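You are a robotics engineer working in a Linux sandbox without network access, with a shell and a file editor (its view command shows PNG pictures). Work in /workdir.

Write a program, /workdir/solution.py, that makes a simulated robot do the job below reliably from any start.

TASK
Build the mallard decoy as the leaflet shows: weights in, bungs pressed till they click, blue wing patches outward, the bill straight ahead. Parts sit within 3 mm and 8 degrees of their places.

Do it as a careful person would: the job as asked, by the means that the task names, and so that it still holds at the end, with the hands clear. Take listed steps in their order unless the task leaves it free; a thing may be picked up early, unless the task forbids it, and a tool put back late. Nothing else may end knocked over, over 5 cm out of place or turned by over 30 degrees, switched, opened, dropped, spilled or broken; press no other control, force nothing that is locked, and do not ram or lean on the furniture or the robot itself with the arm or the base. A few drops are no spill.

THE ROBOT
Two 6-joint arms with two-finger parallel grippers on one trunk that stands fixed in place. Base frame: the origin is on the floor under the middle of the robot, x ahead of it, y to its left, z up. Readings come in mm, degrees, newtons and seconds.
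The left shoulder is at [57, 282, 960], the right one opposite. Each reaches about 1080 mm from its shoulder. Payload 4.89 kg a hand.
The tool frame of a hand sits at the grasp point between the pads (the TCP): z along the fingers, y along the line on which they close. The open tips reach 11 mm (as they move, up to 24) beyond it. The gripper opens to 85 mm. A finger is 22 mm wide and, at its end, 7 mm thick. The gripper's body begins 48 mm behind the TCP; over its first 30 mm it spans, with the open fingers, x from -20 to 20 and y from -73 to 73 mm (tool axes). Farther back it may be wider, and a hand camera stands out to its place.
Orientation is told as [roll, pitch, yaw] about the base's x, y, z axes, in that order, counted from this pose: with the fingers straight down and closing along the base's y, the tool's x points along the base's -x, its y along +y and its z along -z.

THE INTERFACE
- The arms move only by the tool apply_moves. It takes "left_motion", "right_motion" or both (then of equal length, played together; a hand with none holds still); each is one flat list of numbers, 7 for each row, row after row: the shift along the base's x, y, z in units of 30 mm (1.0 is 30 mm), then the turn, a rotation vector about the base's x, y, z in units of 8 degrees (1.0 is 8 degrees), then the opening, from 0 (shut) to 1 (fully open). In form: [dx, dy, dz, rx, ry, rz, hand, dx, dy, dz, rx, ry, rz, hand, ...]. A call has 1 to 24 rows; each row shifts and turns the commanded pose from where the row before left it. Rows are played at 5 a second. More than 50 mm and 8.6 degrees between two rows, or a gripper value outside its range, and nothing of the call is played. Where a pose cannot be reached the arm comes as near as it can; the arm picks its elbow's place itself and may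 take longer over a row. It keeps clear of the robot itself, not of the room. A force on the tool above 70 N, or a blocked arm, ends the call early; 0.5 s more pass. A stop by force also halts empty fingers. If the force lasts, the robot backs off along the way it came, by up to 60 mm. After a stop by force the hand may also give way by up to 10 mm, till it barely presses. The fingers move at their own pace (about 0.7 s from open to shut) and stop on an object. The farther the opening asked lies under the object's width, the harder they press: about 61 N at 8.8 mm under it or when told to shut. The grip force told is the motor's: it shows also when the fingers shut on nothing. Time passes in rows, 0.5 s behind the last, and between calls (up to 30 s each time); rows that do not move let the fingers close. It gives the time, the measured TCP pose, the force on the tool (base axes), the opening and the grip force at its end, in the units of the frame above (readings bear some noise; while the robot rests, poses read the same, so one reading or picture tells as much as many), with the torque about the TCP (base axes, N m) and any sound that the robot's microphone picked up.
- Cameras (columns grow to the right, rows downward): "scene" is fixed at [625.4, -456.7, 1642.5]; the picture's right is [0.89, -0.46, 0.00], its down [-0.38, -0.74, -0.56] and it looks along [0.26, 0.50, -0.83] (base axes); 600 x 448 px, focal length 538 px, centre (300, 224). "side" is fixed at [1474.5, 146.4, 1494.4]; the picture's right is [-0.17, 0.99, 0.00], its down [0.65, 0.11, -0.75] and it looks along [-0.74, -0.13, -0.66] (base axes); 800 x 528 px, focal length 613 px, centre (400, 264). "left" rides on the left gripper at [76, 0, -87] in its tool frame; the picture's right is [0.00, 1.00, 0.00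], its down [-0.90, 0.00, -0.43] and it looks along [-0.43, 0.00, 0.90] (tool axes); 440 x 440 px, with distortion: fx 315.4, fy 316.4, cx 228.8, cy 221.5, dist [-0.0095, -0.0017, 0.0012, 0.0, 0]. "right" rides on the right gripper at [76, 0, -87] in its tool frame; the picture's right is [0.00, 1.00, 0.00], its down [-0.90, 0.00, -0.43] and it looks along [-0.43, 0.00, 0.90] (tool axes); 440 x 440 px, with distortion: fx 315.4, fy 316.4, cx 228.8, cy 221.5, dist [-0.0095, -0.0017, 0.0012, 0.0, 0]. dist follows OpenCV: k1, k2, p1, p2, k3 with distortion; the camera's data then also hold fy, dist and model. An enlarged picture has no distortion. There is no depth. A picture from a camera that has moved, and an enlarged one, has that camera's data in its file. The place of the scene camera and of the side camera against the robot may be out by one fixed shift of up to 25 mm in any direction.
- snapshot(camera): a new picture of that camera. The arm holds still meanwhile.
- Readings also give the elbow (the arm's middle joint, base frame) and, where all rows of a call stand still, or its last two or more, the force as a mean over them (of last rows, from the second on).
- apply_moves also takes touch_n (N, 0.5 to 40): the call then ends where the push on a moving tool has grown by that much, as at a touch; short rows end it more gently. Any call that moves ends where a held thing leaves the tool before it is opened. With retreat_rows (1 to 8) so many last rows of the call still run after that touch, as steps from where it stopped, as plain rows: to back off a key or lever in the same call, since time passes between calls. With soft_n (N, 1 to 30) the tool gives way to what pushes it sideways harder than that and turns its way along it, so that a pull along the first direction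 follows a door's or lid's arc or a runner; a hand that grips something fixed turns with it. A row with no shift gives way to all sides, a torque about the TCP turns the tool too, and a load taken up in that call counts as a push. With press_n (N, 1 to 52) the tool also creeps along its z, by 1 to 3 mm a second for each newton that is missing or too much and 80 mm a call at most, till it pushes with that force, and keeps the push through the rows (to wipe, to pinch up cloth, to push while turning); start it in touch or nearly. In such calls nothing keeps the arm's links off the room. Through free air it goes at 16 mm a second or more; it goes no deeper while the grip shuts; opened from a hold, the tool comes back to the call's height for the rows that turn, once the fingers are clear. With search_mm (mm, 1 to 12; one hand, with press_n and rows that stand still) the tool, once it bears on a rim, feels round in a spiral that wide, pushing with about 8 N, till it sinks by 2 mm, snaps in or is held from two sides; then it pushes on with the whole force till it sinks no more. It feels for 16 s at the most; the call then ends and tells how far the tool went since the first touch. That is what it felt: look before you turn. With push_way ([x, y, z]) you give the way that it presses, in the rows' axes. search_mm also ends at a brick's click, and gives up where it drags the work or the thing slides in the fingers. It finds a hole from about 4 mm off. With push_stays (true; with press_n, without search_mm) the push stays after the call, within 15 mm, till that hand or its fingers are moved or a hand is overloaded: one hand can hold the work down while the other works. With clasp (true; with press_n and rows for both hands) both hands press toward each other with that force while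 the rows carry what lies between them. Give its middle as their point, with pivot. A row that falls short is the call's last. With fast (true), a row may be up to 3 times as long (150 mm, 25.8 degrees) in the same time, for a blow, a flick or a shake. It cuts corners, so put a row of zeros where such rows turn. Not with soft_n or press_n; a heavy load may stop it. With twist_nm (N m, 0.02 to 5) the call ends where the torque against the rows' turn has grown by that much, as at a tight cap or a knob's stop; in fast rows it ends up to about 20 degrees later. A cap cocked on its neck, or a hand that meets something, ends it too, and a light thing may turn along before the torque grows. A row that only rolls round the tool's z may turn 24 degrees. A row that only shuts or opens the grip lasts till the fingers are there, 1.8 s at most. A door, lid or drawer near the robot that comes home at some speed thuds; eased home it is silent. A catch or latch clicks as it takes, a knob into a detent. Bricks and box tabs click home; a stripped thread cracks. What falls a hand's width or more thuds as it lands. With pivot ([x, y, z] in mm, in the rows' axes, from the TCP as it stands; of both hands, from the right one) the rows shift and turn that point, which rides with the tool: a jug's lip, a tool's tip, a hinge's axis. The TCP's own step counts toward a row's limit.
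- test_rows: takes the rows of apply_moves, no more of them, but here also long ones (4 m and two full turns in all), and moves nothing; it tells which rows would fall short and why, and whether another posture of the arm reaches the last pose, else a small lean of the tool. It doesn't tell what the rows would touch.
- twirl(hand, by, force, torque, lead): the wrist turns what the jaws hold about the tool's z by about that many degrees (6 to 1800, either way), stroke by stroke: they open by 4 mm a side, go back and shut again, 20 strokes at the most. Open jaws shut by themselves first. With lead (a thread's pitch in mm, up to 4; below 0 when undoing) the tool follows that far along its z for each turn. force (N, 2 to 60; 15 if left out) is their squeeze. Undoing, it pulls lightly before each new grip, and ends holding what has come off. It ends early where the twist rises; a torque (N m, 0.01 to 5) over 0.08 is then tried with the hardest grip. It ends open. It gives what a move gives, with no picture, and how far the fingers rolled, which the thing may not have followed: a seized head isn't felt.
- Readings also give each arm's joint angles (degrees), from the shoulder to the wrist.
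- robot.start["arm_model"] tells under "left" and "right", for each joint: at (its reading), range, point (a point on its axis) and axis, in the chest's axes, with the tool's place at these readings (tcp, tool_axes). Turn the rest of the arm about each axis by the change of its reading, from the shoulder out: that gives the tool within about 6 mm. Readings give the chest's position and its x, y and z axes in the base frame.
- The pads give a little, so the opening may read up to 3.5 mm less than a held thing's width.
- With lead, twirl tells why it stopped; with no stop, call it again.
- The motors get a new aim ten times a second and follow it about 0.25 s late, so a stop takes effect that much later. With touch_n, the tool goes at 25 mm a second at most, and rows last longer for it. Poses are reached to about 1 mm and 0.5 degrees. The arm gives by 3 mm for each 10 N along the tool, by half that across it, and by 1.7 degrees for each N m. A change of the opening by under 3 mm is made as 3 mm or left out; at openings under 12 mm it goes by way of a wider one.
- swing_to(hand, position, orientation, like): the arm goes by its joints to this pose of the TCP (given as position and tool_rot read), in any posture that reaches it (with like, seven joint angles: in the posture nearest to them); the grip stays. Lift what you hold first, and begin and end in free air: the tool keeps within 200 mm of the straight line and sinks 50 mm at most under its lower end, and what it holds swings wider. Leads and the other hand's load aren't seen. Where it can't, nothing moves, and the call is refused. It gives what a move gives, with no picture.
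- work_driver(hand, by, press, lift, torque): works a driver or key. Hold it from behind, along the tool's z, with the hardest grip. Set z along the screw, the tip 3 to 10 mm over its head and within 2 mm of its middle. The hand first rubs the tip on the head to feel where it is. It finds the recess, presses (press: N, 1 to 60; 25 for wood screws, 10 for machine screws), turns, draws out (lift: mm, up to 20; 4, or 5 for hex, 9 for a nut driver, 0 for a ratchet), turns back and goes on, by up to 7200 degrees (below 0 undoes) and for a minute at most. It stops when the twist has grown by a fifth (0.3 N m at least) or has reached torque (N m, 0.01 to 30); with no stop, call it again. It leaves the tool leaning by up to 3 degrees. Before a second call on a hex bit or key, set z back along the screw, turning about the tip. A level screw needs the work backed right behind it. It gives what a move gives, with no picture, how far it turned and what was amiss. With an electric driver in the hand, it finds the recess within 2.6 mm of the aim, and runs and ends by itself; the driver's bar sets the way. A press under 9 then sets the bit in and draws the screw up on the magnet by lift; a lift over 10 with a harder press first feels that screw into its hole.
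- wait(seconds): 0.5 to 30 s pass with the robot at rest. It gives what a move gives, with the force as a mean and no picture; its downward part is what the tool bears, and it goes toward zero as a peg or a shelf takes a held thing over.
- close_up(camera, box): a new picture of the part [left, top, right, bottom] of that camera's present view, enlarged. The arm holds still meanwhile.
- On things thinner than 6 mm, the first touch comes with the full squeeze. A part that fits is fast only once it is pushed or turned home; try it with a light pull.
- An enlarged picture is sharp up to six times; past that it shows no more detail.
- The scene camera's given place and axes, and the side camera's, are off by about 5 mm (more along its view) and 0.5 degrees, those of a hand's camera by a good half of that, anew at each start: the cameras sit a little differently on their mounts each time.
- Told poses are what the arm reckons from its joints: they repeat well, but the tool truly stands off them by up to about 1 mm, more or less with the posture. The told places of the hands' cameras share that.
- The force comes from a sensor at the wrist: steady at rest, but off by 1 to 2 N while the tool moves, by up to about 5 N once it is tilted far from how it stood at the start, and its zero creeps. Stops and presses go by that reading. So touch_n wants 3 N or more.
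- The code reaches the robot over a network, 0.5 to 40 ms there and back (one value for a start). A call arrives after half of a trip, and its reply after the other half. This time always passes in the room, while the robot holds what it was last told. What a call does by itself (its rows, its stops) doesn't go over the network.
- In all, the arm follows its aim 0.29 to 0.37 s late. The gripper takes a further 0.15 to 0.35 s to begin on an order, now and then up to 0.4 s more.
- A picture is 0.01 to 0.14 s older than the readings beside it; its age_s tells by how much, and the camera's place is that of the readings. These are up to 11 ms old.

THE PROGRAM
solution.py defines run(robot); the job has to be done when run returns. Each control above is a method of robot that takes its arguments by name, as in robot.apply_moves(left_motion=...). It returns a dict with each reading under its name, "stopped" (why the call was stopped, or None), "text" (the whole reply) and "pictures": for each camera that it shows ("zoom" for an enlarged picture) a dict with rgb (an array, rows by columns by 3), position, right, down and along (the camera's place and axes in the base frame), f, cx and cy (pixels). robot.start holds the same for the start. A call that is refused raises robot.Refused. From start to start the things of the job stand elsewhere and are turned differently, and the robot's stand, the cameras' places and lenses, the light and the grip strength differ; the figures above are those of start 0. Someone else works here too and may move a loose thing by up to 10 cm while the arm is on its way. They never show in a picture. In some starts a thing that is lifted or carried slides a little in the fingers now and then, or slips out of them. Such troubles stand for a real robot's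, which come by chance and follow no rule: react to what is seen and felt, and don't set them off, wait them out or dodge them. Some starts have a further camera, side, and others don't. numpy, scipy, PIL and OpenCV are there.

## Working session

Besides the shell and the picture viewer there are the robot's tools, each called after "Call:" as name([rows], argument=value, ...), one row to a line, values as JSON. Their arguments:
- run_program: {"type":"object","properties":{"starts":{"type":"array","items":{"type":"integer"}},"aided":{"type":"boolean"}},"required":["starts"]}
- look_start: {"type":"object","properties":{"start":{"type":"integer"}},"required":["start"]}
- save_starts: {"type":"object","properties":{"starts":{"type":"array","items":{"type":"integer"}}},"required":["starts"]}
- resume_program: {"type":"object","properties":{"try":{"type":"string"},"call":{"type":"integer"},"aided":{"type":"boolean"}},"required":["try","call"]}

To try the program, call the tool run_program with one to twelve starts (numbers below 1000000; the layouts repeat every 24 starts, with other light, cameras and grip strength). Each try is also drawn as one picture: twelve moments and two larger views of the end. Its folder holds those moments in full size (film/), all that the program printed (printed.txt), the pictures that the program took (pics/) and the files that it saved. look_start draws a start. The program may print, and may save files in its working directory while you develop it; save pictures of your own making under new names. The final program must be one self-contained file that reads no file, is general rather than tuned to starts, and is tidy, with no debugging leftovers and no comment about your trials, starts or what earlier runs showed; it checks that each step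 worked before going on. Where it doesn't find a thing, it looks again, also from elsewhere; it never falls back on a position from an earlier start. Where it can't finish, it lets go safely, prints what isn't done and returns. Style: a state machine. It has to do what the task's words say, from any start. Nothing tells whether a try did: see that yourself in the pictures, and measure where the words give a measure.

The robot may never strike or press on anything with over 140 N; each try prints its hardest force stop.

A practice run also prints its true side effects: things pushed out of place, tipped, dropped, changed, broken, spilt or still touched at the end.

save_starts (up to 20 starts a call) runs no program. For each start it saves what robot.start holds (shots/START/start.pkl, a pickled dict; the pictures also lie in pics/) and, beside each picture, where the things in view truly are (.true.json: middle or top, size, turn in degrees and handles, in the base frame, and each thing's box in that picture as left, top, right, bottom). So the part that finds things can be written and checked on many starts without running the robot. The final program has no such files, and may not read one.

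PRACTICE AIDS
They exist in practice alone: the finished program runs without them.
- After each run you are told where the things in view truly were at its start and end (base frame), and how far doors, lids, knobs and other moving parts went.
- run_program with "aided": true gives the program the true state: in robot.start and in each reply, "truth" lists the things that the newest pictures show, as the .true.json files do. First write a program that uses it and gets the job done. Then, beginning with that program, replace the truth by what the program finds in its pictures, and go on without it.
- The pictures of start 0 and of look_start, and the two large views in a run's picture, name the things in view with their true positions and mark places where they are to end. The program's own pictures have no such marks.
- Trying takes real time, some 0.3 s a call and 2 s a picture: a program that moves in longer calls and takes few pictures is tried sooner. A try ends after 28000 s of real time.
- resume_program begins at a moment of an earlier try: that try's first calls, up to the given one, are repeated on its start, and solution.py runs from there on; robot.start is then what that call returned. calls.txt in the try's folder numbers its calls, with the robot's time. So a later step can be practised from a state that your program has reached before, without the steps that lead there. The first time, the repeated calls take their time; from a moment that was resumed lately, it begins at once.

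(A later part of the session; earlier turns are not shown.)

View /workdir/runs/002_start0/pics/001_zoom.png

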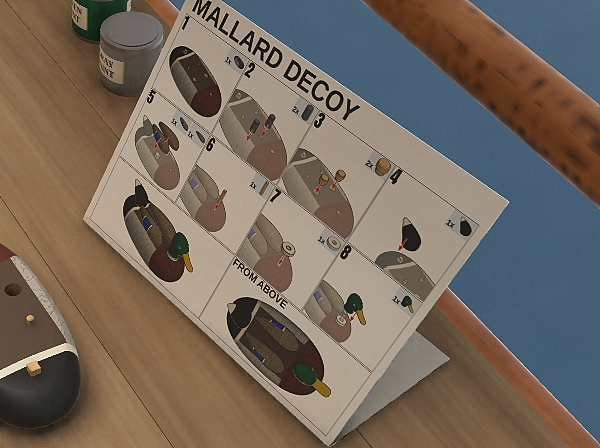

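View /workdir/runs/002_start0/pics/002_zoom.png

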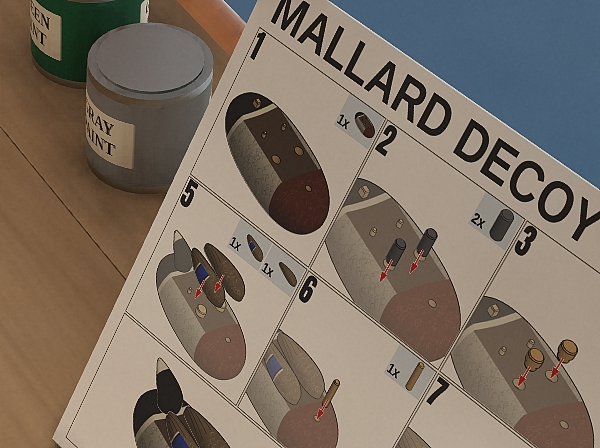

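View /workdir/runs/002_start0/pics/003_zoom.png

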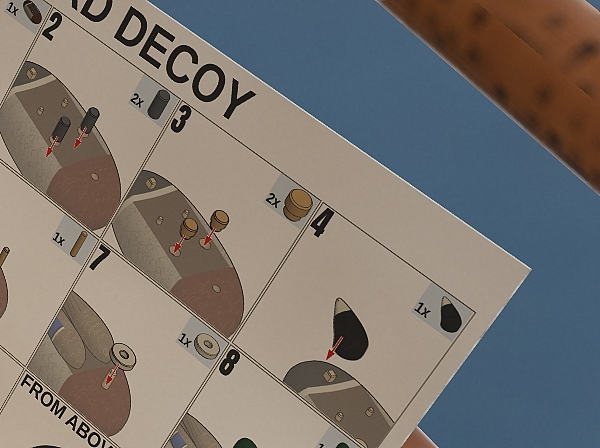

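View /workdir/runs/002_start0/pics/006_zoom.png

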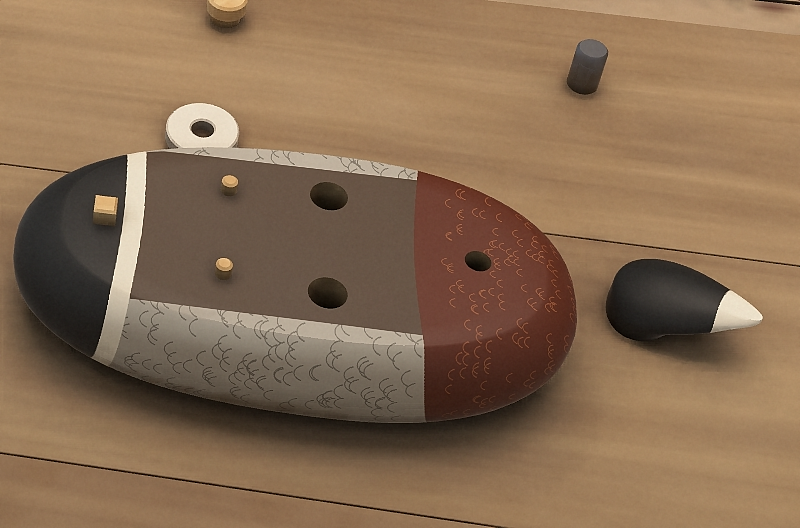

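View /workdir/runs/002_start0/pics/007_zoom.png

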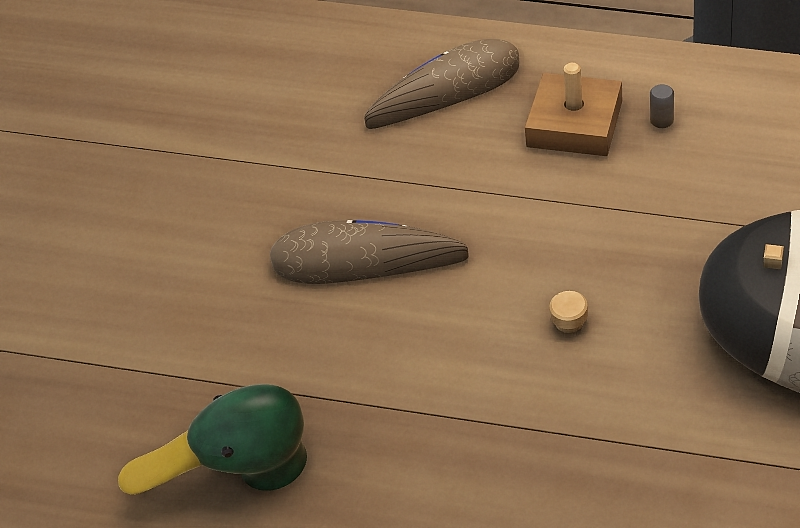

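View /workdir/runs/002_start0/film.png

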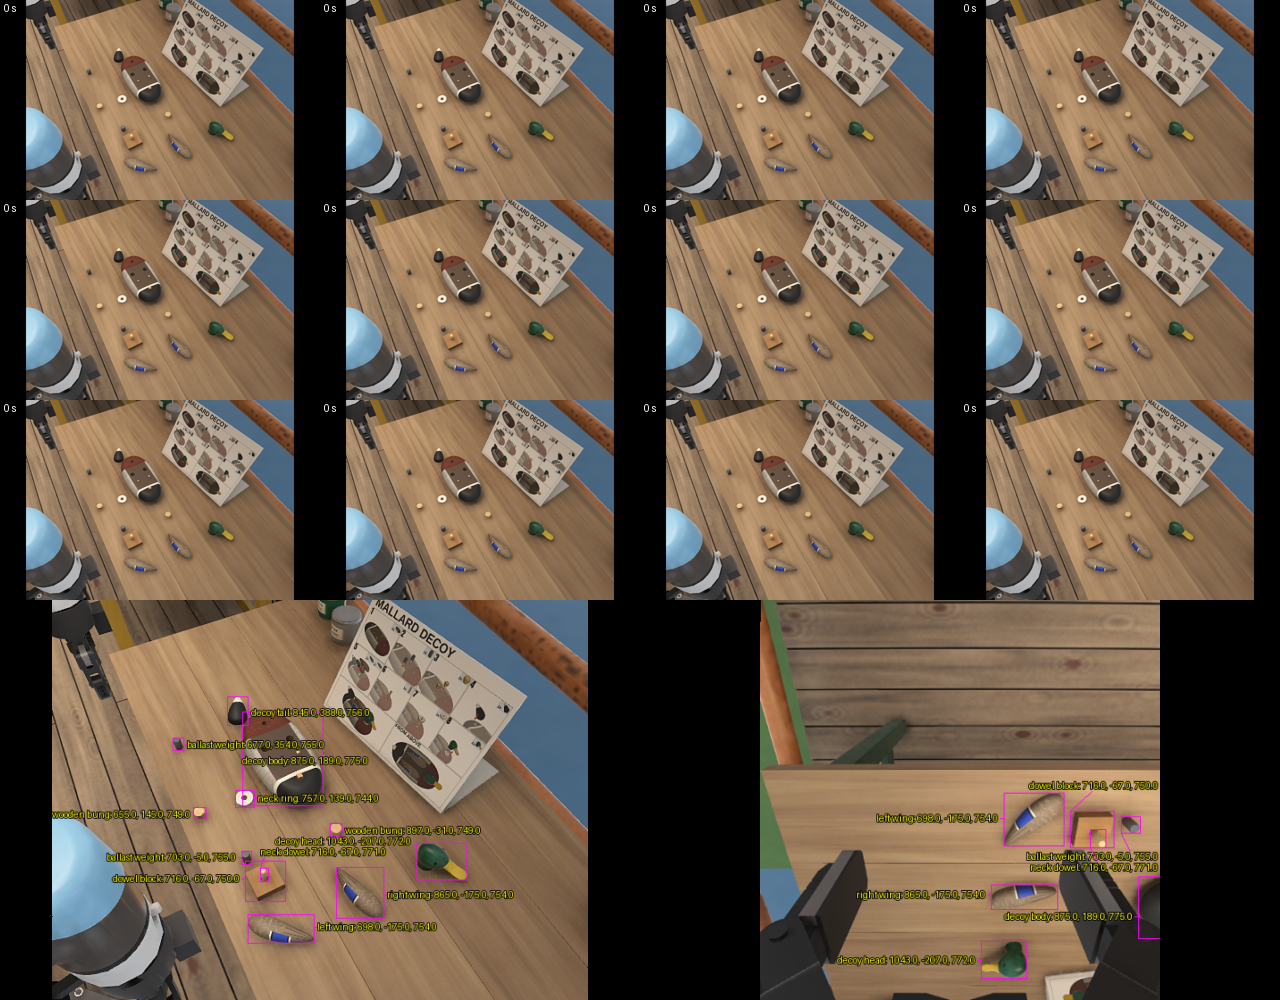

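View /workdir/runs/002_start0/pics/004_zoom.png

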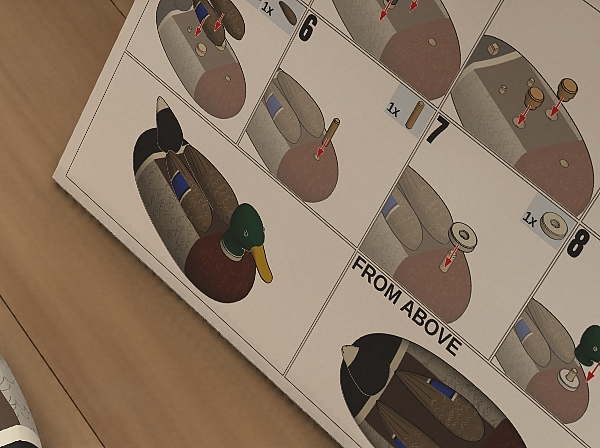

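View /workdir/runs/002_start0/pics/005_zoom.png

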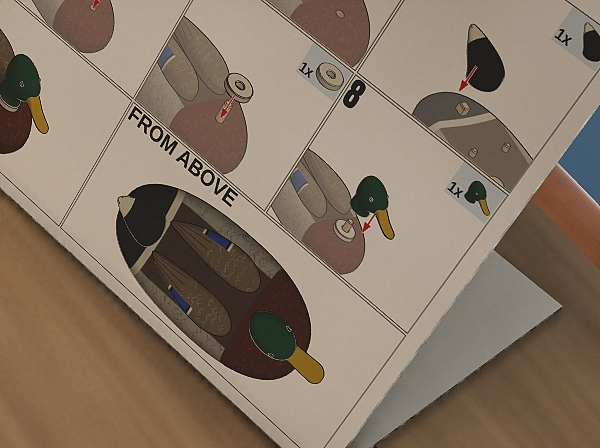

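```bash
cd /workdir; cat > /tmp/a.py <<'EOF'
import pickle, json, glob, numpy as np, cv2
ims=[]
for s in range(20):
    st=pickle.load(open(f'shots/{s}/start.pkl','rb'))
    P=st['pictures']
    print(s, {k:(v['rgb'].shape[:2], np.round(v['position']).tolist(), round(v['f'])) for k,v in P.items()})
    print('   ',st['left_position'],st['right_position'],st['chest position'], st['left_tool_rot'], st['right_tool_rot'])
    th={}
    for f in glob.glob(f'shots/{s}/pics/*.true.json'):
        for t in json.load(open(f))['things']:
            th[(t['name'],tuple(t['centre']))]=t
    for k in sorted(th):
        t=th[k]; print('      ',t['name'],t['centre'],t['size'],t['yaw'],t['tilt'],t['foot_top_z']) if s<4 or t['name']=='decoy body' else None
    ims.append(cv2.resize(P['scene']['rgb'],(600,448)))
for j in range(0,20,6):
    g=ims[j:j+6]
    while len(g)<6: g.append(g[0]*0)
    cv2.imwrite(f'/tmp/m{j}.png',np.vstack([np.hstack(g[:3]),np.hstack(g[3:])])[...,::-1])
EOF
python3 /tmp/a.py
```

```text
0 {'scene': ((448, 600), [625.0, -457.0, 1642.0], 538), 'right': ((440, 440), [459.0, -286.0, 1177.0], 315), 'left': ((440, 440), [509.0, 273.0, 1156.0], 315), 'side': ((528, 800), [1474.0, 146.0, 1494.0], 613)}
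    [585.5, 273.5, 1068.1] [536.4, -285.8, 1090.9] [-0.2, -0.1, 960.0] [0.0, -0.1, 0.0] [0.0, 0.0, 0.0]
       ballast weight [677.0, 354.0, 755.0] [18.0, 18.0, 30.0] -16.0 0 [740.0, 770.0]
       ballast weight [703.0, -5.0, 755.0] [18.0, 18.0, 30.0] -172.0 0 [740.0, 770.0]
       decoy body [875.0, 189.0, 775.0] [279.0, 140.0, 71.0] 91.0 0 [740.0, 811.0]
       decoy head [1043.0, -207.0, 772.0] [106.0, 45.0, 64.0] -60.0 0 [740.0, 804.0]
       decoy tail [845.0, 388.0, 756.0] [71.0, 50.0, 31.0] -117.0 0 [740.0, 771.0]
       dowel block [716.0, -67.0, 750.0] [60.0, 60.0, 20.0] -89.0 0 [740.0, 760.0]
       left wing [698.0, -175.0, 754.0] [130.0, 41.0, 27.0] 131.0 0 [740.0, 767.0]
       neck dowel [716.0, -67.0, 771.0] [12.0, 12.0, 50.0] -89.0 0 [746.0, 796.0]
       neck ring [757.0, 139.0, 744.0] [41.0, 41.0, 9.0] -79.0 0 [740.0, 749.0]
       right wing [865.0, -175.0, 754.0] [130.0, 41.0, 27.0] -73.0 0 [740.0, 767.0]
       wooden bung [655.0, 145.0, 749.0] [24.0, 24.0, 19.0] -42.0 0 [740.0, 759.0]
       wooden bung [897.0, -31.0, 749.0] [24.0, 24.0, 19.0] 9.0 0 [740.0, 759.0]
1 {'scene': ((448, 600), [591.0, -839.0, 1463.0], 537), 'right': ((440, 440), [424.0, -499.0, 1162.0], 315), 'left': ((440, 440), [543.0, 87.0, 1099.0], 315), 'side': ((528, 800), [634.0, 474.0, 1462.0], 555)}
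    [618.5, 87.1, 1011.4] [502.1, -498.6, 1075.7] [0.0, 0.2, 959.9] [0.0, 0.0, 0.1] [0.0, -0.1, 0.1]
       ballast weight [772.0, -28.0, 755.0] [18.0, 18.0, 30.0] 0.0 0 [740.0, 770.0]
       ballast weight [799.0, 168.0, 755.0] [18.0, 18.0, 30.0] 77.0 0 [740.0, 770.0]
       decoy body [913.0, -126.0, 775.0] [279.0, 140.0, 71.0] -98.0 0 [740.0, 811.0]
       decoy head [855.0, -346.0, 772.0] [106.0, 45.0, 64.0] 7.0 0 [740.0, 804.0]
       decoy tail [937.0, 153.0, 756.0] [71.0, 50.0, 31.0] -2.0 0 [740.0, 771.0]
       left wing [703.0, -425.0, 754.0] [130.0, 41.0, 27.0] 163.0 0 [740.0, 767.0]
       neck dowel [741.0, -275.0, 771.0] [12.0, 12.0, 50.0] -83.0 0 [746.0, 796.0]
       neck ring [694.0, -58.0, 744.0] [41.0, 41.0, 9.0] -44.0 0 [740.0, 749.0]
       right wing [833.0, -486.0, 754.0] [130.0, 41.0, 27.0] -66.0 0 [740.0, 767.0]
       wooden bung [671.0, 158.0, 749.0] [24.0, 24.0, 19.0] 54.0 0 [740.0, 759.0]
       wooden bung [766.0, -146.0, 749.0] [24.0, 24.0, 19.0] -87.0 0 [740.0, 759.0]
2 {'scene': ((448, 600), [572.0, 748.0, 1443.0], 495), 'right': ((440, 440), [514.0, -324.0, 1101.0], 315), 'left': ((440, 440), [445.0, 206.0, 1183.0], 315), 'side': ((528, 800), [391.0, 1333.0, 1875.0], 725)}
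    [521.3, 205.6, 1095.3] [591.7, -324.0, 1014.5] [-0.2, 0.0, 959.9] [0.0, 0.0, 0.0] [0.0, 0.0, 0.0]
       ballast weight [672.0, 100.0, 755.0] [18.0, 18.0, 30.0] -47.0 0 [740.0, 770.0]
       ballast weight [693.0, 259.0, 755.0] [18.0, 18.0, 30.0] 5.0 0 [740.0, 770.0]
       decoy body [867.0, 105.0, 775.0] [279.0, 140.0, 71.0] -81.0 0 [740.0, 811.0]
       decoy head [1087.0, -187.0, 772.0] [106.0, 45.0, 64.0] 19.0 0 [740.0, 804.0]
       decoy tail [795.0, 383.0, 756.0] [71.0, 50.0, 31.0] -109.0 0 [740.0, 771.0]
       dowel block [680.0, 3.0, 750.0] [60.0, 60.0, 20.0] -74.0 0 [740.0, 760.0]
       left wing [790.0, -268.0, 754.0] [130.0, 41.0, 27.0] 149.0 0 [740.0, 767.0]
       neck dowel [680.0, 3.0, 771.0] [12.0, 12.0, 50.0] -74.0 0 [746.0, 796.0]
       neck ring [1022.0, 228.0, 744.0] [41.0, 41.0, 9.0] -177.0 0 [740.0, 749.0]
       right wing [907.0, -145.0, 754.0] [130.0, 41.0, 27.0] 10.0 0 [740.0, 767.0]
       wooden bung [752.0, 306.0, 749.0] [24.0, 24.0, 19.0] -32.0 0 [740.0, 759.0]
       wooden bung [917.0, 359.0, 749.0] [24.0, 24.0, 19.0] 84.0 0 [740.0, 759.0]
3 {'scene': ((448, 600), [632.0, -658.0, 1592.0], 479), 'right': ((440, 440), [455.0, -263.0, 1159.0], 315), 'left': ((440, 440), [453.0, 184.0, 1194.0], 315), 'side': ((528, 800), [1199.0, 532.0, 1476.0], 562)}
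    [529.1, 183.9, 1106.2] [532.4, -263.2, 1072.6] [-0.1, -0.0, 960.0] [0.0, 0.1, -0.1] [0.0, 0.0, 0.0]
       ballast weight [651.0, 221.0, 755.0] [18.0, 18.0, 30.0] -143.0 0 [740.0, 770.0]
       ballast weight [736.0, 48.0, 755.0] [18.0, 18.0, 30.0] -118.0 0 [740.0, 770.0]
       decoy body [870.0, -17.0, 775.0] [279.0, 140.0, 71.0] -90.0 0 [740.0, 811.0]
       decoy head [991.0, 26.0, 772.0] [106.0, 45.0, 64.0] -84.0 0 [740.0, 804.0]
       decoy tail [901.0, 205.0, 756.0] [71.0, 50.0, 31.0] 12.0 0 [740.0, 771.0]
       dowel block [709.0, -224.0, 750.0] [60.0, 60.0, 20.0] -64.0 0 [740.0, 760.0]
       left wing [851.0, -433.0, 754.0] [130.0, 41.0, 27.0] -92.0 0 [740.0, 767.0]
       neck dowel [709.0, -224.0, 771.0] [12.0, 12.0, 50.0] -64.0 0 [746.0, 796.0]
       neck ring [752.0, 359.0, 744.0] [41.0, 41.0, 9.0] 134.0 0 [740.0, 749.0]
       right wing [813.0, -249.0, 754.0] [130.0, 41.0, 27.0] 78.0 0 [740.0, 767.0]
       wooden bung [750.0, -137.0, 749.0] [24.0, 24.0, 19.0] 124.0 0 [740.0, 759.0]
       wooden bung [788.0, 223.0, 749.0] [24.0, 24.0, 19.0] 111.0 0 [740.0, 759.0]
4 {'scene': ((448, 600), [583.0, -768.0, 1448.0], 532), 'right': ((440, 440), [409.0, -380.0, 1168.0], 315), 'left': ((440, 440), [542.0, 103.0, 1118.0], 315), 'side': ((528, 800), [639.0, 691.0, 1449.0], 561)}
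    [617.8, 103.2, 1030.6] [486.4, -380.8, 1082.1] [-0.1, -0.0, 960.0] [0.0, 0.0, 0.1] [-0.2, -0.1, 0.1]
       decoy body [915.0, -84.0, 775.0] [279.0, 140.0, 71.0] -65.0 0 [740.0, 811.0]
5 {'scene': ((448, 600), [708.0, -639.0, 1629.0], 542), 'right': ((440, 440), [599.0, -329.0, 1138.0], 315), 'left': ((440, 440), [461.0, 162.0, 1164.0], 315), 'side': ((528, 800), [1260.0, 349.0, 1631.0], 550)}
    [537.7, 161.7, 1076.8] [675.9, -328.5, 1052.2] [0.2, -0.2, 959.9] [0.0, 0.0, 0.1] [-0.1, -0.1, 0.2]
       decoy body [854.0, 1.0, 775.0] [279.0, 140.0, 71.0] -94.0 0 [740.0, 811.0]
6 {'scene': ((448, 600), [510.0, 540.0, 1528.0], 467), 'right': ((440, 440), [458.0, -270.0, 1170.0], 315), 'left': ((440, 440), [449.0, 197.0, 1181.0], 315), 'side': ((528, 800), [568.0, -583.0, 1482.0], 558)}
    [524.9, 196.6, 1093.8] [535.5, -270.8, 1084.1] [-0.0, 0.0, 959.8] [0.0, 0.0, 0.0] [0.0, 0.0, 0.0]
       decoy body [906.0, 92.0, 775.0] [279.0, 140.0, 71.0] 92.0 0 [740.0, 811.0]
7 {'scene': ((448, 600), [456.0, 756.0, 1378.0], 579), 'right': ((440, 440), [558.0, -225.0, 1104.0], 315), 'left': ((440, 440), [452.0, 189.0, 1113.0], 315), 'side': ((528, 800), [271.0, 1161.0, 2036.0], 725)}
    [527.7, 189.1, 1025.4] [635.1, -225.2, 1018.1] [0.2, -0.0, 960.0] [0.0, 0.0, 0.0] [0.0, 0.0, -0.1]
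       decoy body [867.0, 93.0, 775.0] [279.0, 140.0, 71.0] -89.0 0 [740.0, 811.0]
8 {'scene': ((448, 600), [602.0, -621.0, 1546.0], 499), 'right': ((440, 440), [485.0, -292.0, 1169.0], 315), 'left': ((440, 440), [569.0, 247.0, 1101.0], 315), 'side': ((528, 800), [925.0, 557.0, 1676.0], 454)}
    [645.0, 247.0, 1013.5] [562.4, -291.4, 1082.3] [-0.0, -0.2, 960.0] [0.0, 0.0, 0.0] [0.0, 0.0, 0.0]
       decoy body [858.0, 80.0, 775.0] [279.0, 140.0, 71.0] 81.0 0 [740.0, 811.0]
9 {'scene': ((448, 600), [609.0, -639.0, 1627.0], 492), 'right': ((440, 440), [475.0, -307.0, 1090.0], 315), 'left': ((440, 440), [477.0, 90.0, 1186.0], 315), 'side': ((528, 800), [1324.0, -276.0, 1628.0], 519)}
    [553.1, 90.1, 1098.9] [551.8, -306.3, 1003.8] [-0.0, -0.2, 960.2] [0.0, 0.0, 0.1] [0.0, 0.0, 0.3]
       decoy body [850.0, -76.0, 775.0] [279.0, 140.0, 71.0] 81.0 0 [740.0, 811.0]
10 {'scene': ((448, 600), [422.0, -960.0, 1585.0], 615), 'right': ((440, 440), [447.0, -198.0, 1182.0], 315), 'left': ((440, 440), [555.0, 199.0, 1114.0], 315), 'side': ((528, 800), [1150.0, 403.0, 1646.0], 501)}
    [630.6, 199.0, 1026.8] [524.2, -197.6, 1095.6] [-0.0, 0.2, 959.8] [0.0, 0.1, 0.0] [0.1, 0.1, 0.0]
       decoy body [921.0, 4.0, 775.0] [279.0, 140.0, 71.0] 89.0 0 [740.0, 811.0]
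11 {'scene': ((448, 600), [568.0, -508.0, 1570.0], 539), 'right': ((440, 440), [506.0, -313.0, 1139.0], 315), 'left': ((440, 440), [534.0, 168.0, 1107.0], 315), 'side': ((528, 800), [1000.0, 711.0, 1523.0], 506)}
    [609.9, 168.2, 1019.6] [583.0, -312.7, 1052.8] [0.0, -0.1, 959.9] [0.0, 0.0, 0.1] [0.0, 0.0, 0.0]
       decoy body [852.0, 62.0, 775.0] [279.0, 140.0, 71.0] 4.0 0 [740.0, 811.0]
12 {'scene': ((448, 600), [699.0, 618.0, 1551.0], 470), 'right': ((440, 440), [508.0, -316.0, 1134.0], 315), 'left': ((440, 440), [472.0, 252.0, 1182.0], 315), 'side': ((528, 800), [90.0, 1256.0, 1722.0], 725)}
    [547.9, 251.5, 1095.1] [585.3, -315.9, 1048.1] [-0.1, -0.2, 959.7] [-0.1, -0.1, 0.1] [0.0, 0.0, 0.0]
       decoy body [915.0, 104.0, 775.0] [279.0, 140.0, 71.0] -114.0 0 [740.0, 811.0]
13 {'scene': ((448, 600), [437.0, 717.0, 1350.0], 493), 'right': ((440, 440), [492.0, -260.0, 1161.0], 315), 'left': ((440, 440), [581.0, 232.0, 1162.0], 315), 'side': ((528, 800), [160.0, 1310.0, 1716.0], 725)}
    [657.5, 231.5, 1074.6] [568.6, -260.0, 1074.9] [0.0, 0.1, 960.0] [0.0, 0.0, 0.0] [-0.1, 0.0, 0.0]
       decoy body [936.0, 62.0, 775.0] [279.0, 140.0, 71.0] -104.0 0 [740.0, 811.0]
14 {'scene': ((448, 600), [440.0, 688.0, 1707.0], 535), 'right': ((440, 440), [561.0, -474.0, 1192.0], 315), 'left': ((440, 440), [337.0, 559.0, 1142.0], 315), 'side': ((528, 800), [1729.0, 117.0, 1963.0], 725)}
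    [413.4, 558.7, 1054.4] [637.8, -474.3, 1105.5] [0.1, 0.1, 960.0] [0.0, 0.0, 0.0] [0.0, 0.0, 0.0]
       decoy body [827.0, 32.0, 775.0] [279.0, 140.0, 71.0] -168.0 0 [740.0, 811.0]
15 {'scene': ((448, 600), [750.0, -671.0, 1524.0], 515), 'right': ((440, 440), [574.0, -421.0, 1182.0], 315), 'left': ((440, 440), [530.0, 226.0, 1144.0], 315), 'side': ((528, 800), [1428.0, 182.0, 1524.0], 560)}
    [607.0, 226.2, 1057.1] [650.6, -421.0, 1096.2] [0.2, -0.0, 959.9] [0.0, 0.0, 0.0] [0.0, 0.0, 0.0]
       decoy body [928.0, 102.0, 775.0] [279.0, 140.0, 71.0] 104.0 0 [740.0, 811.0]
16 {'scene': ((448, 600), [562.0, -572.0, 1590.0], 572), 'right': ((440, 440), [455.0, -405.0, 1124.0], 315), 'left': ((440, 440), [463.0, 153.0, 1103.0], 315), 'side': ((528, 800), [516.0, 414.0, 1591.0], 560)}
    [539.4, 153.4, 1015.7] [532.4, -404.9, 1038.0] [0.0, 0.1, 960.0] [0.0, 0.0, 0.1] [0.1, -0.1, 0.0]
       decoy body [916.0, -97.0, 775.0] [279.0, 140.0, 71.0] -98.0 0 [740.0, 811.0]
17 {'scene': ((448, 600), [456.0, 651.0, 1389.0], 531), 'right': ((440, 440), [497.0, -429.0, 1148.0], 315), 'left': ((440, 440), [543.0, 185.0, 1162.0], 315), 'side': ((528, 800), [184.0, 1233.0, 1777.0], 725)}
    [619.5, 185.3, 1073.9] [574.4, -429.4, 1062.1] [-0.1, 0.1, 959.9] [0.0, 0.0, 0.0] [0.0, 0.0, 0.0]
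       decoy body [885.0, -31.0, 775.0] [279.0, 140.0, 71.0] -69.0 0 [740.0, 811.0]
18 {'scene': ((448, 600), [746.0, 705.0, 1457.0], 457), 'right': ((440, 440), [523.0, -333.0, 1108.0], 315), 'left': ((440, 440), [515.0, 210.0, 1170.0], 315), 'side': ((528, 800), [1038.0, -604.0, 1556.0], 481)}
    [591.1, 209.8, 1082.7] [600.5, -333.4, 1021.8] [0.1, 0.1, 960.0] [0.0, 0.0, 0.0] [0.0, -0.1, 0.0]
       decoy body [911.0, -58.0, 775.0] [279.0, 140.0, 71.0] -115.0 0 [740.0, 811.0]
19 {'scene': ((448, 600), [427.0, 382.0, 1603.0], 509), 'right': ((440, 440), [540.0, -454.0, 1137.0], 315), 'left': ((440, 440), [634.0, 251.0, 1091.0], 315), 'side': ((528, 800), [1071.0, 424.0, 1602.0], 475)}
    [710.3, 251.1, 1003.5] [616.7, -454.7, 1051.0] [-0.1, 0.0, 960.0] [0.0, 0.0, 0.0] [0.0, -0.1, 0.0]
       decoy body [874.0, 10.0, 775.0] [279.0, 140.0, 71.0] -90.0 0 [740.0, 811.0]
```

View /tmp/m0.png

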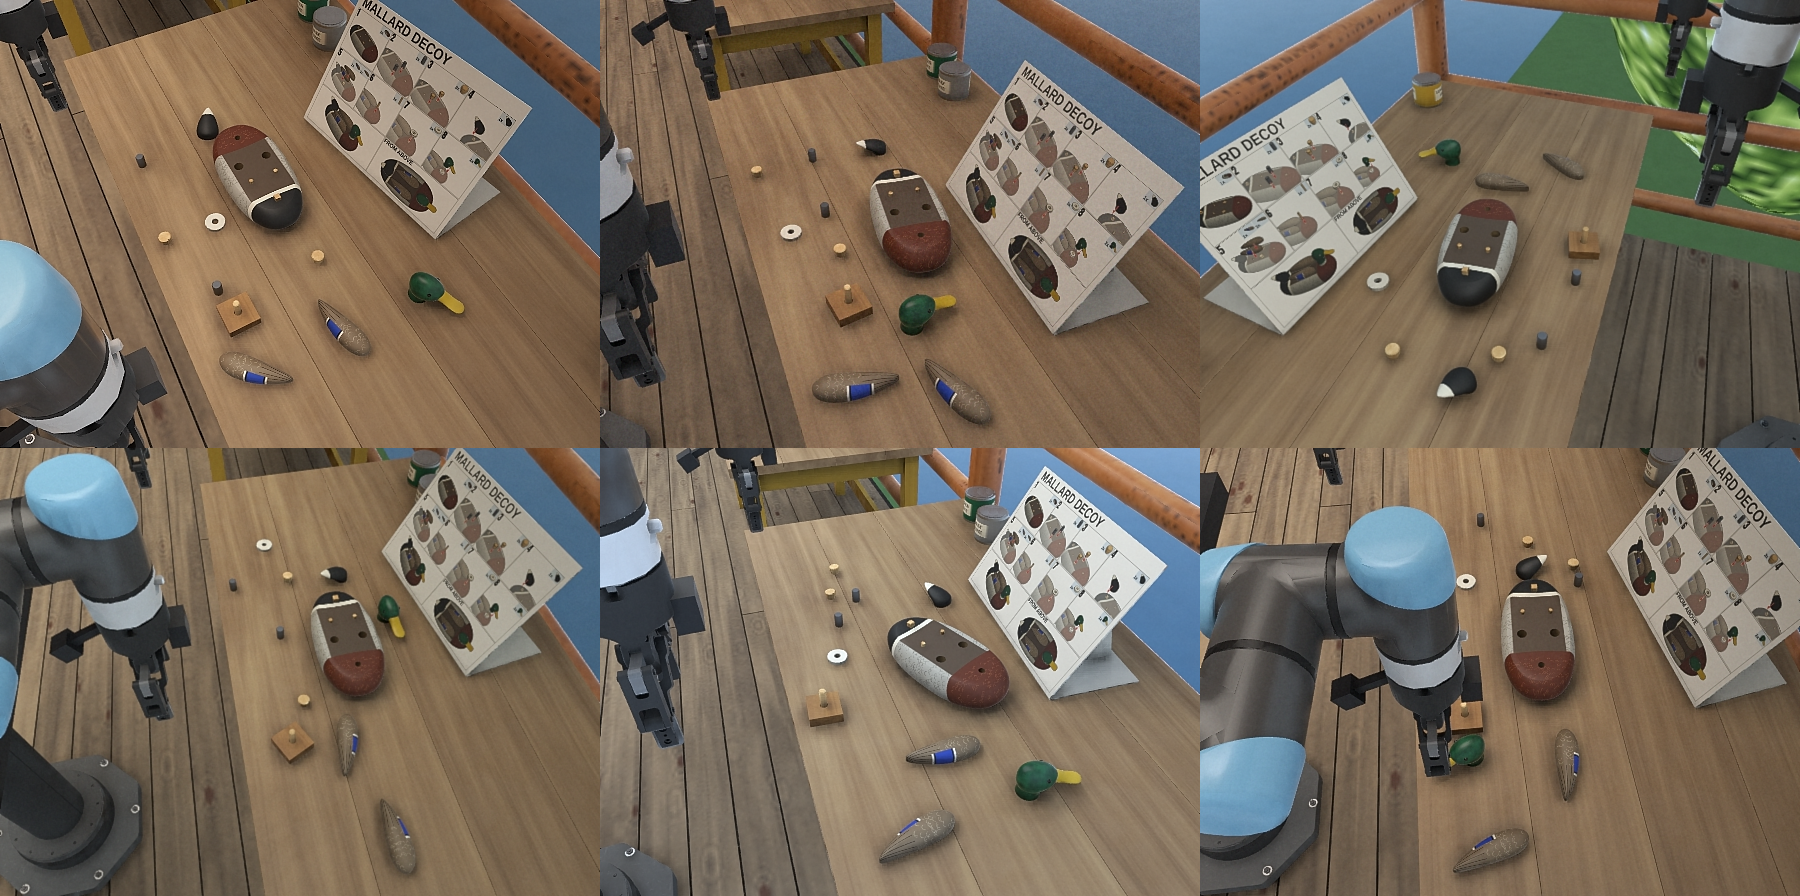

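View /tmp/m6.png

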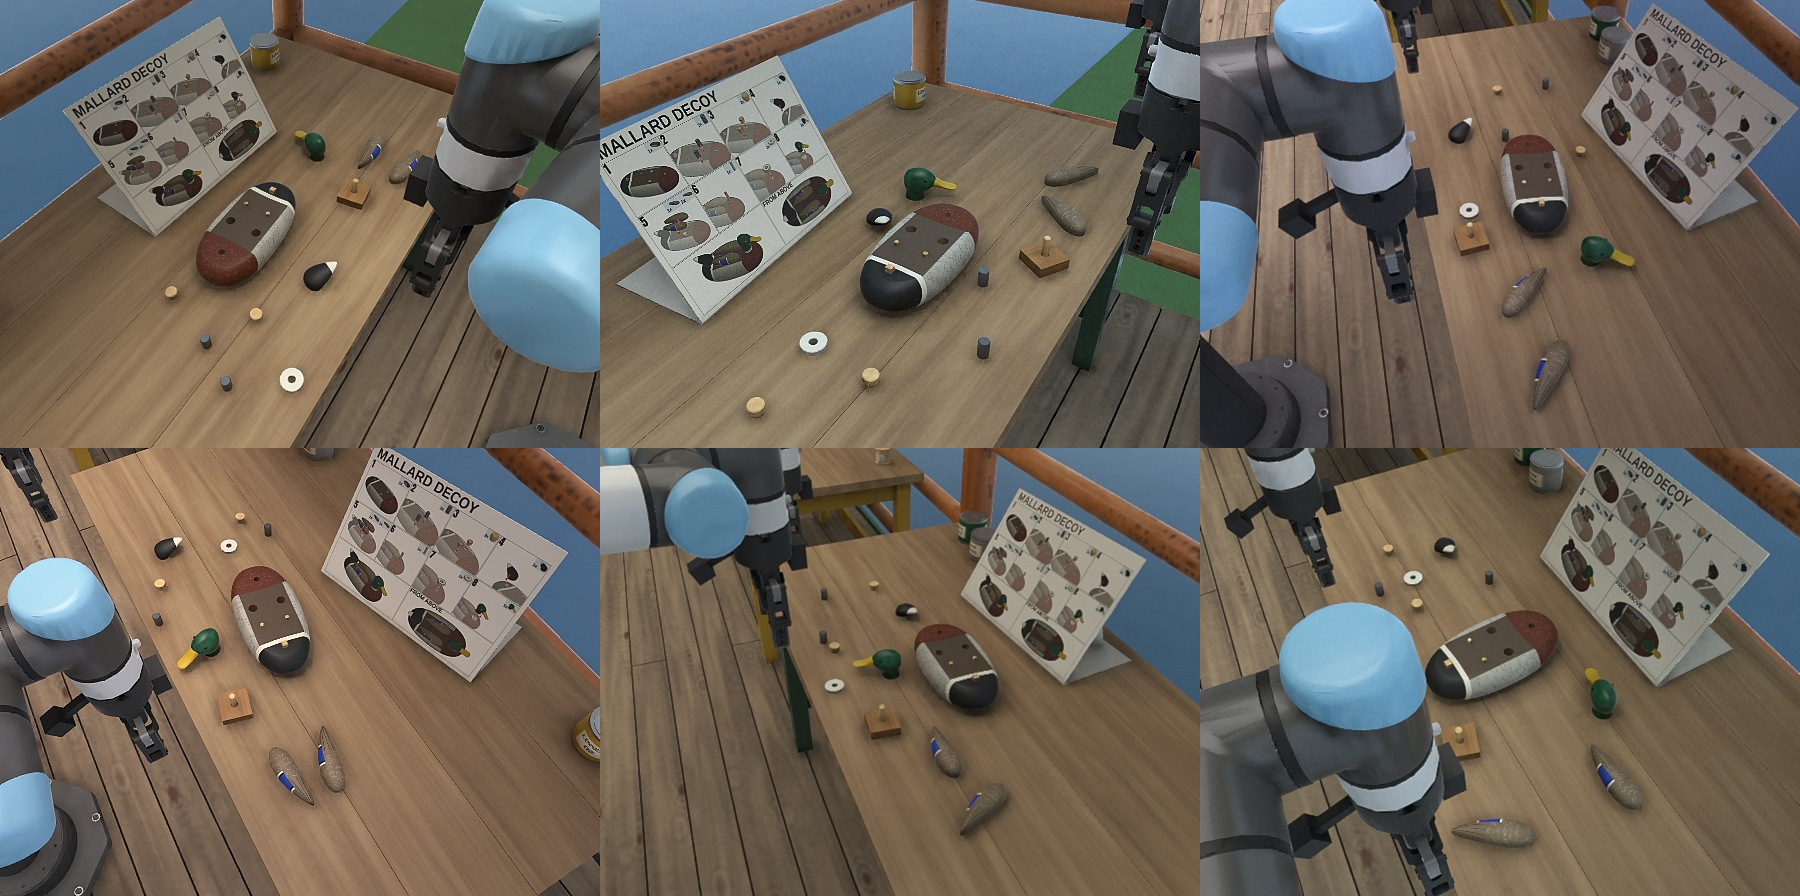

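View /tmp/m12.png

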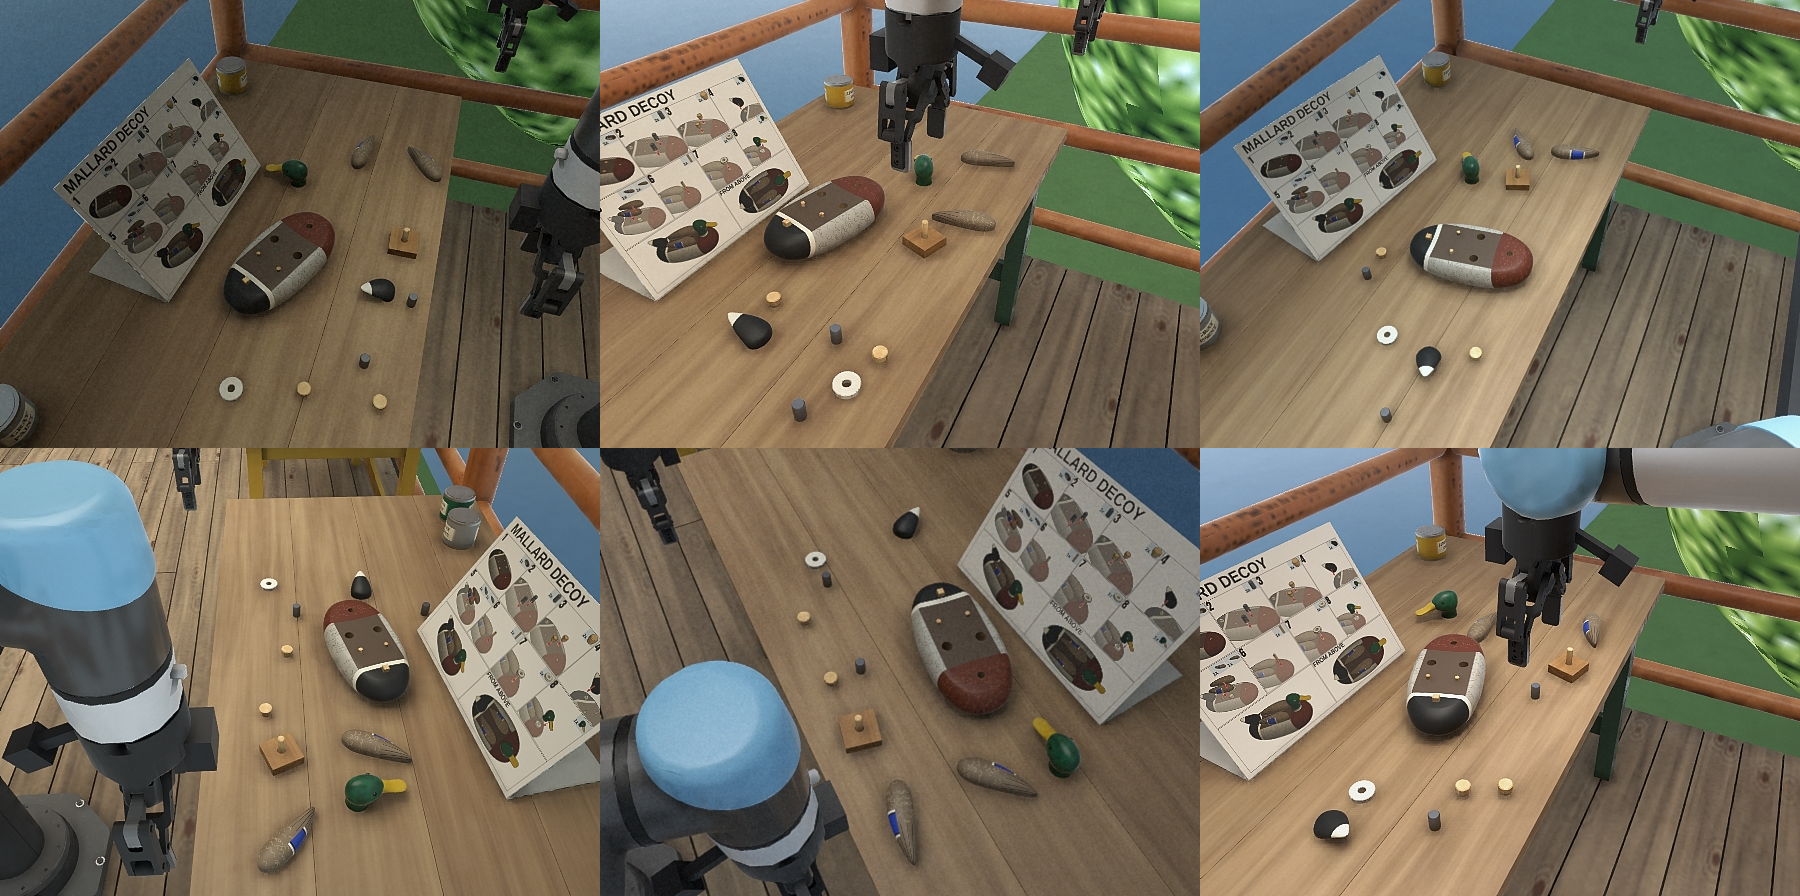

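```bash
cd /workdir; cat > /tmp/a.py <<'EOF'
import pickle, json, glob, numpy as np, cv2, collections
D=collections.defaultdict(list)
import matplotlib
EOF
python3 /tmp/a.py; pip list 2>/dev/null; cat > /tmp/a.py <<'EOF'
import pickle, json, glob, numpy as np, cv2, collections
D=collections.defaultdict(list)
tiles=[]
for s in range(20):
    th={}
    for f in glob.glob(f'shots/{s}/pics/*.true.json'):
        for t in json.load(open(f))['things']:
            th[(t['name'],tuple(t['centre']))]=t
    im=np.full((300,480,3),255,np.uint8)
    for k,t in th.items():
        D[t['name']].append(t['centre']+[t['yaw'],t['tilt']]+t['size'])
        c=t['centre']; a=np.radians(t['yaw']); R=np.array([[np.cos(a),-np.sin(a)],[np.sin(a),np.cos(a)]])
        p=np.array([[-1,-1],[1,-1],[1.2,0],[1,1],[-1,1]])*np.array(t['size'][:2])/2@R.T+c[:2]
        q=np.c_[240-p[:,1]*.4,290-(p[:,0]-550)*.4]
        cv2.polylines(im,[(q*16).astype(np.int32)],True,(0,0,0),1,cv2.LINE_AA,4)
        cv2.putText(im,t['name'].split()[-1][:2],tuple(q.mean(0).astype(int).tolist()),0,.35,(0,0,255))
    cv2.putText(im,str(s),(5,20),0,.6,(255,0,0)); cv2.rectangle(im,(0,0),(479,299),(0,0,0))
    tiles.append(im)
for k,v in D.items():
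    v=np.array(v); print(k,len(v),v.min(0),v.max(0))
cv2.imwrite('/tmp/m.png',np.vstack([np.hstack(tiles[i:i+4]) for i in range(0,20,4)]))
EOF
python3 /tmp/a.py
```

```text
decoy body 20 [ 827. -126.  775. -168.    0.  279.  140.   71.] [936. 189. 775. 104.   0. 279. 140.  71.]
ballast weight 40 [ 640.  -96.  755. -179.    0.   18.   18.   30.] [1085.  439.  755.  174.    0.   18.   18.   30.]
left wing 20 [ 675. -433.  754. -171.    0.  130.   41.   27.] [851.   8. 754. 163.   0. 130.  41.  27.]
right wing 20 [ 719. -486.  754. -139.    0.  130.   41.   27.] [ 934. -124.  754.  159.    0.  130.   41.   27.]
decoy tail 20 [ 716.   28.  756. -177.    0.   71.   50.   31.] [998. 406. 756. 168.   0.  71.  50.  31.]
neck dowel 20 [ 668. -275.  771. -120.    0.   12.   12.   50.] [841.  20. 771. -59.   0.  12.  12.  50.]
neck ring 20 [ 665.  -58.  744. -177.    0.   41.   41.    9.] [1022.  368.  744.  152.    0.   41.   41.    9.]
decoy head 20 [ 682. -391.  772. -165.    0.  106.   45.   64.] [1087.   75.  772.  153.    0.  106.   45.   64.]
wooden bung 40 [ 655. -146.  749. -175.    0.   24.   24.   19.] [1020.  462.  749.  176.    0.   24.   24.   19.]
dowel block 16 [ 668. -224.  750. -120.    0.   60.   60.   20.] [778.  20. 750. -59.   0.  60.  60.  20.]Traceback (most recent call last):
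  File "/tmp/a.py", line 3, in <module>
    import matplotlib
ModuleNotFoundError: No module named 'matplotlib'
```

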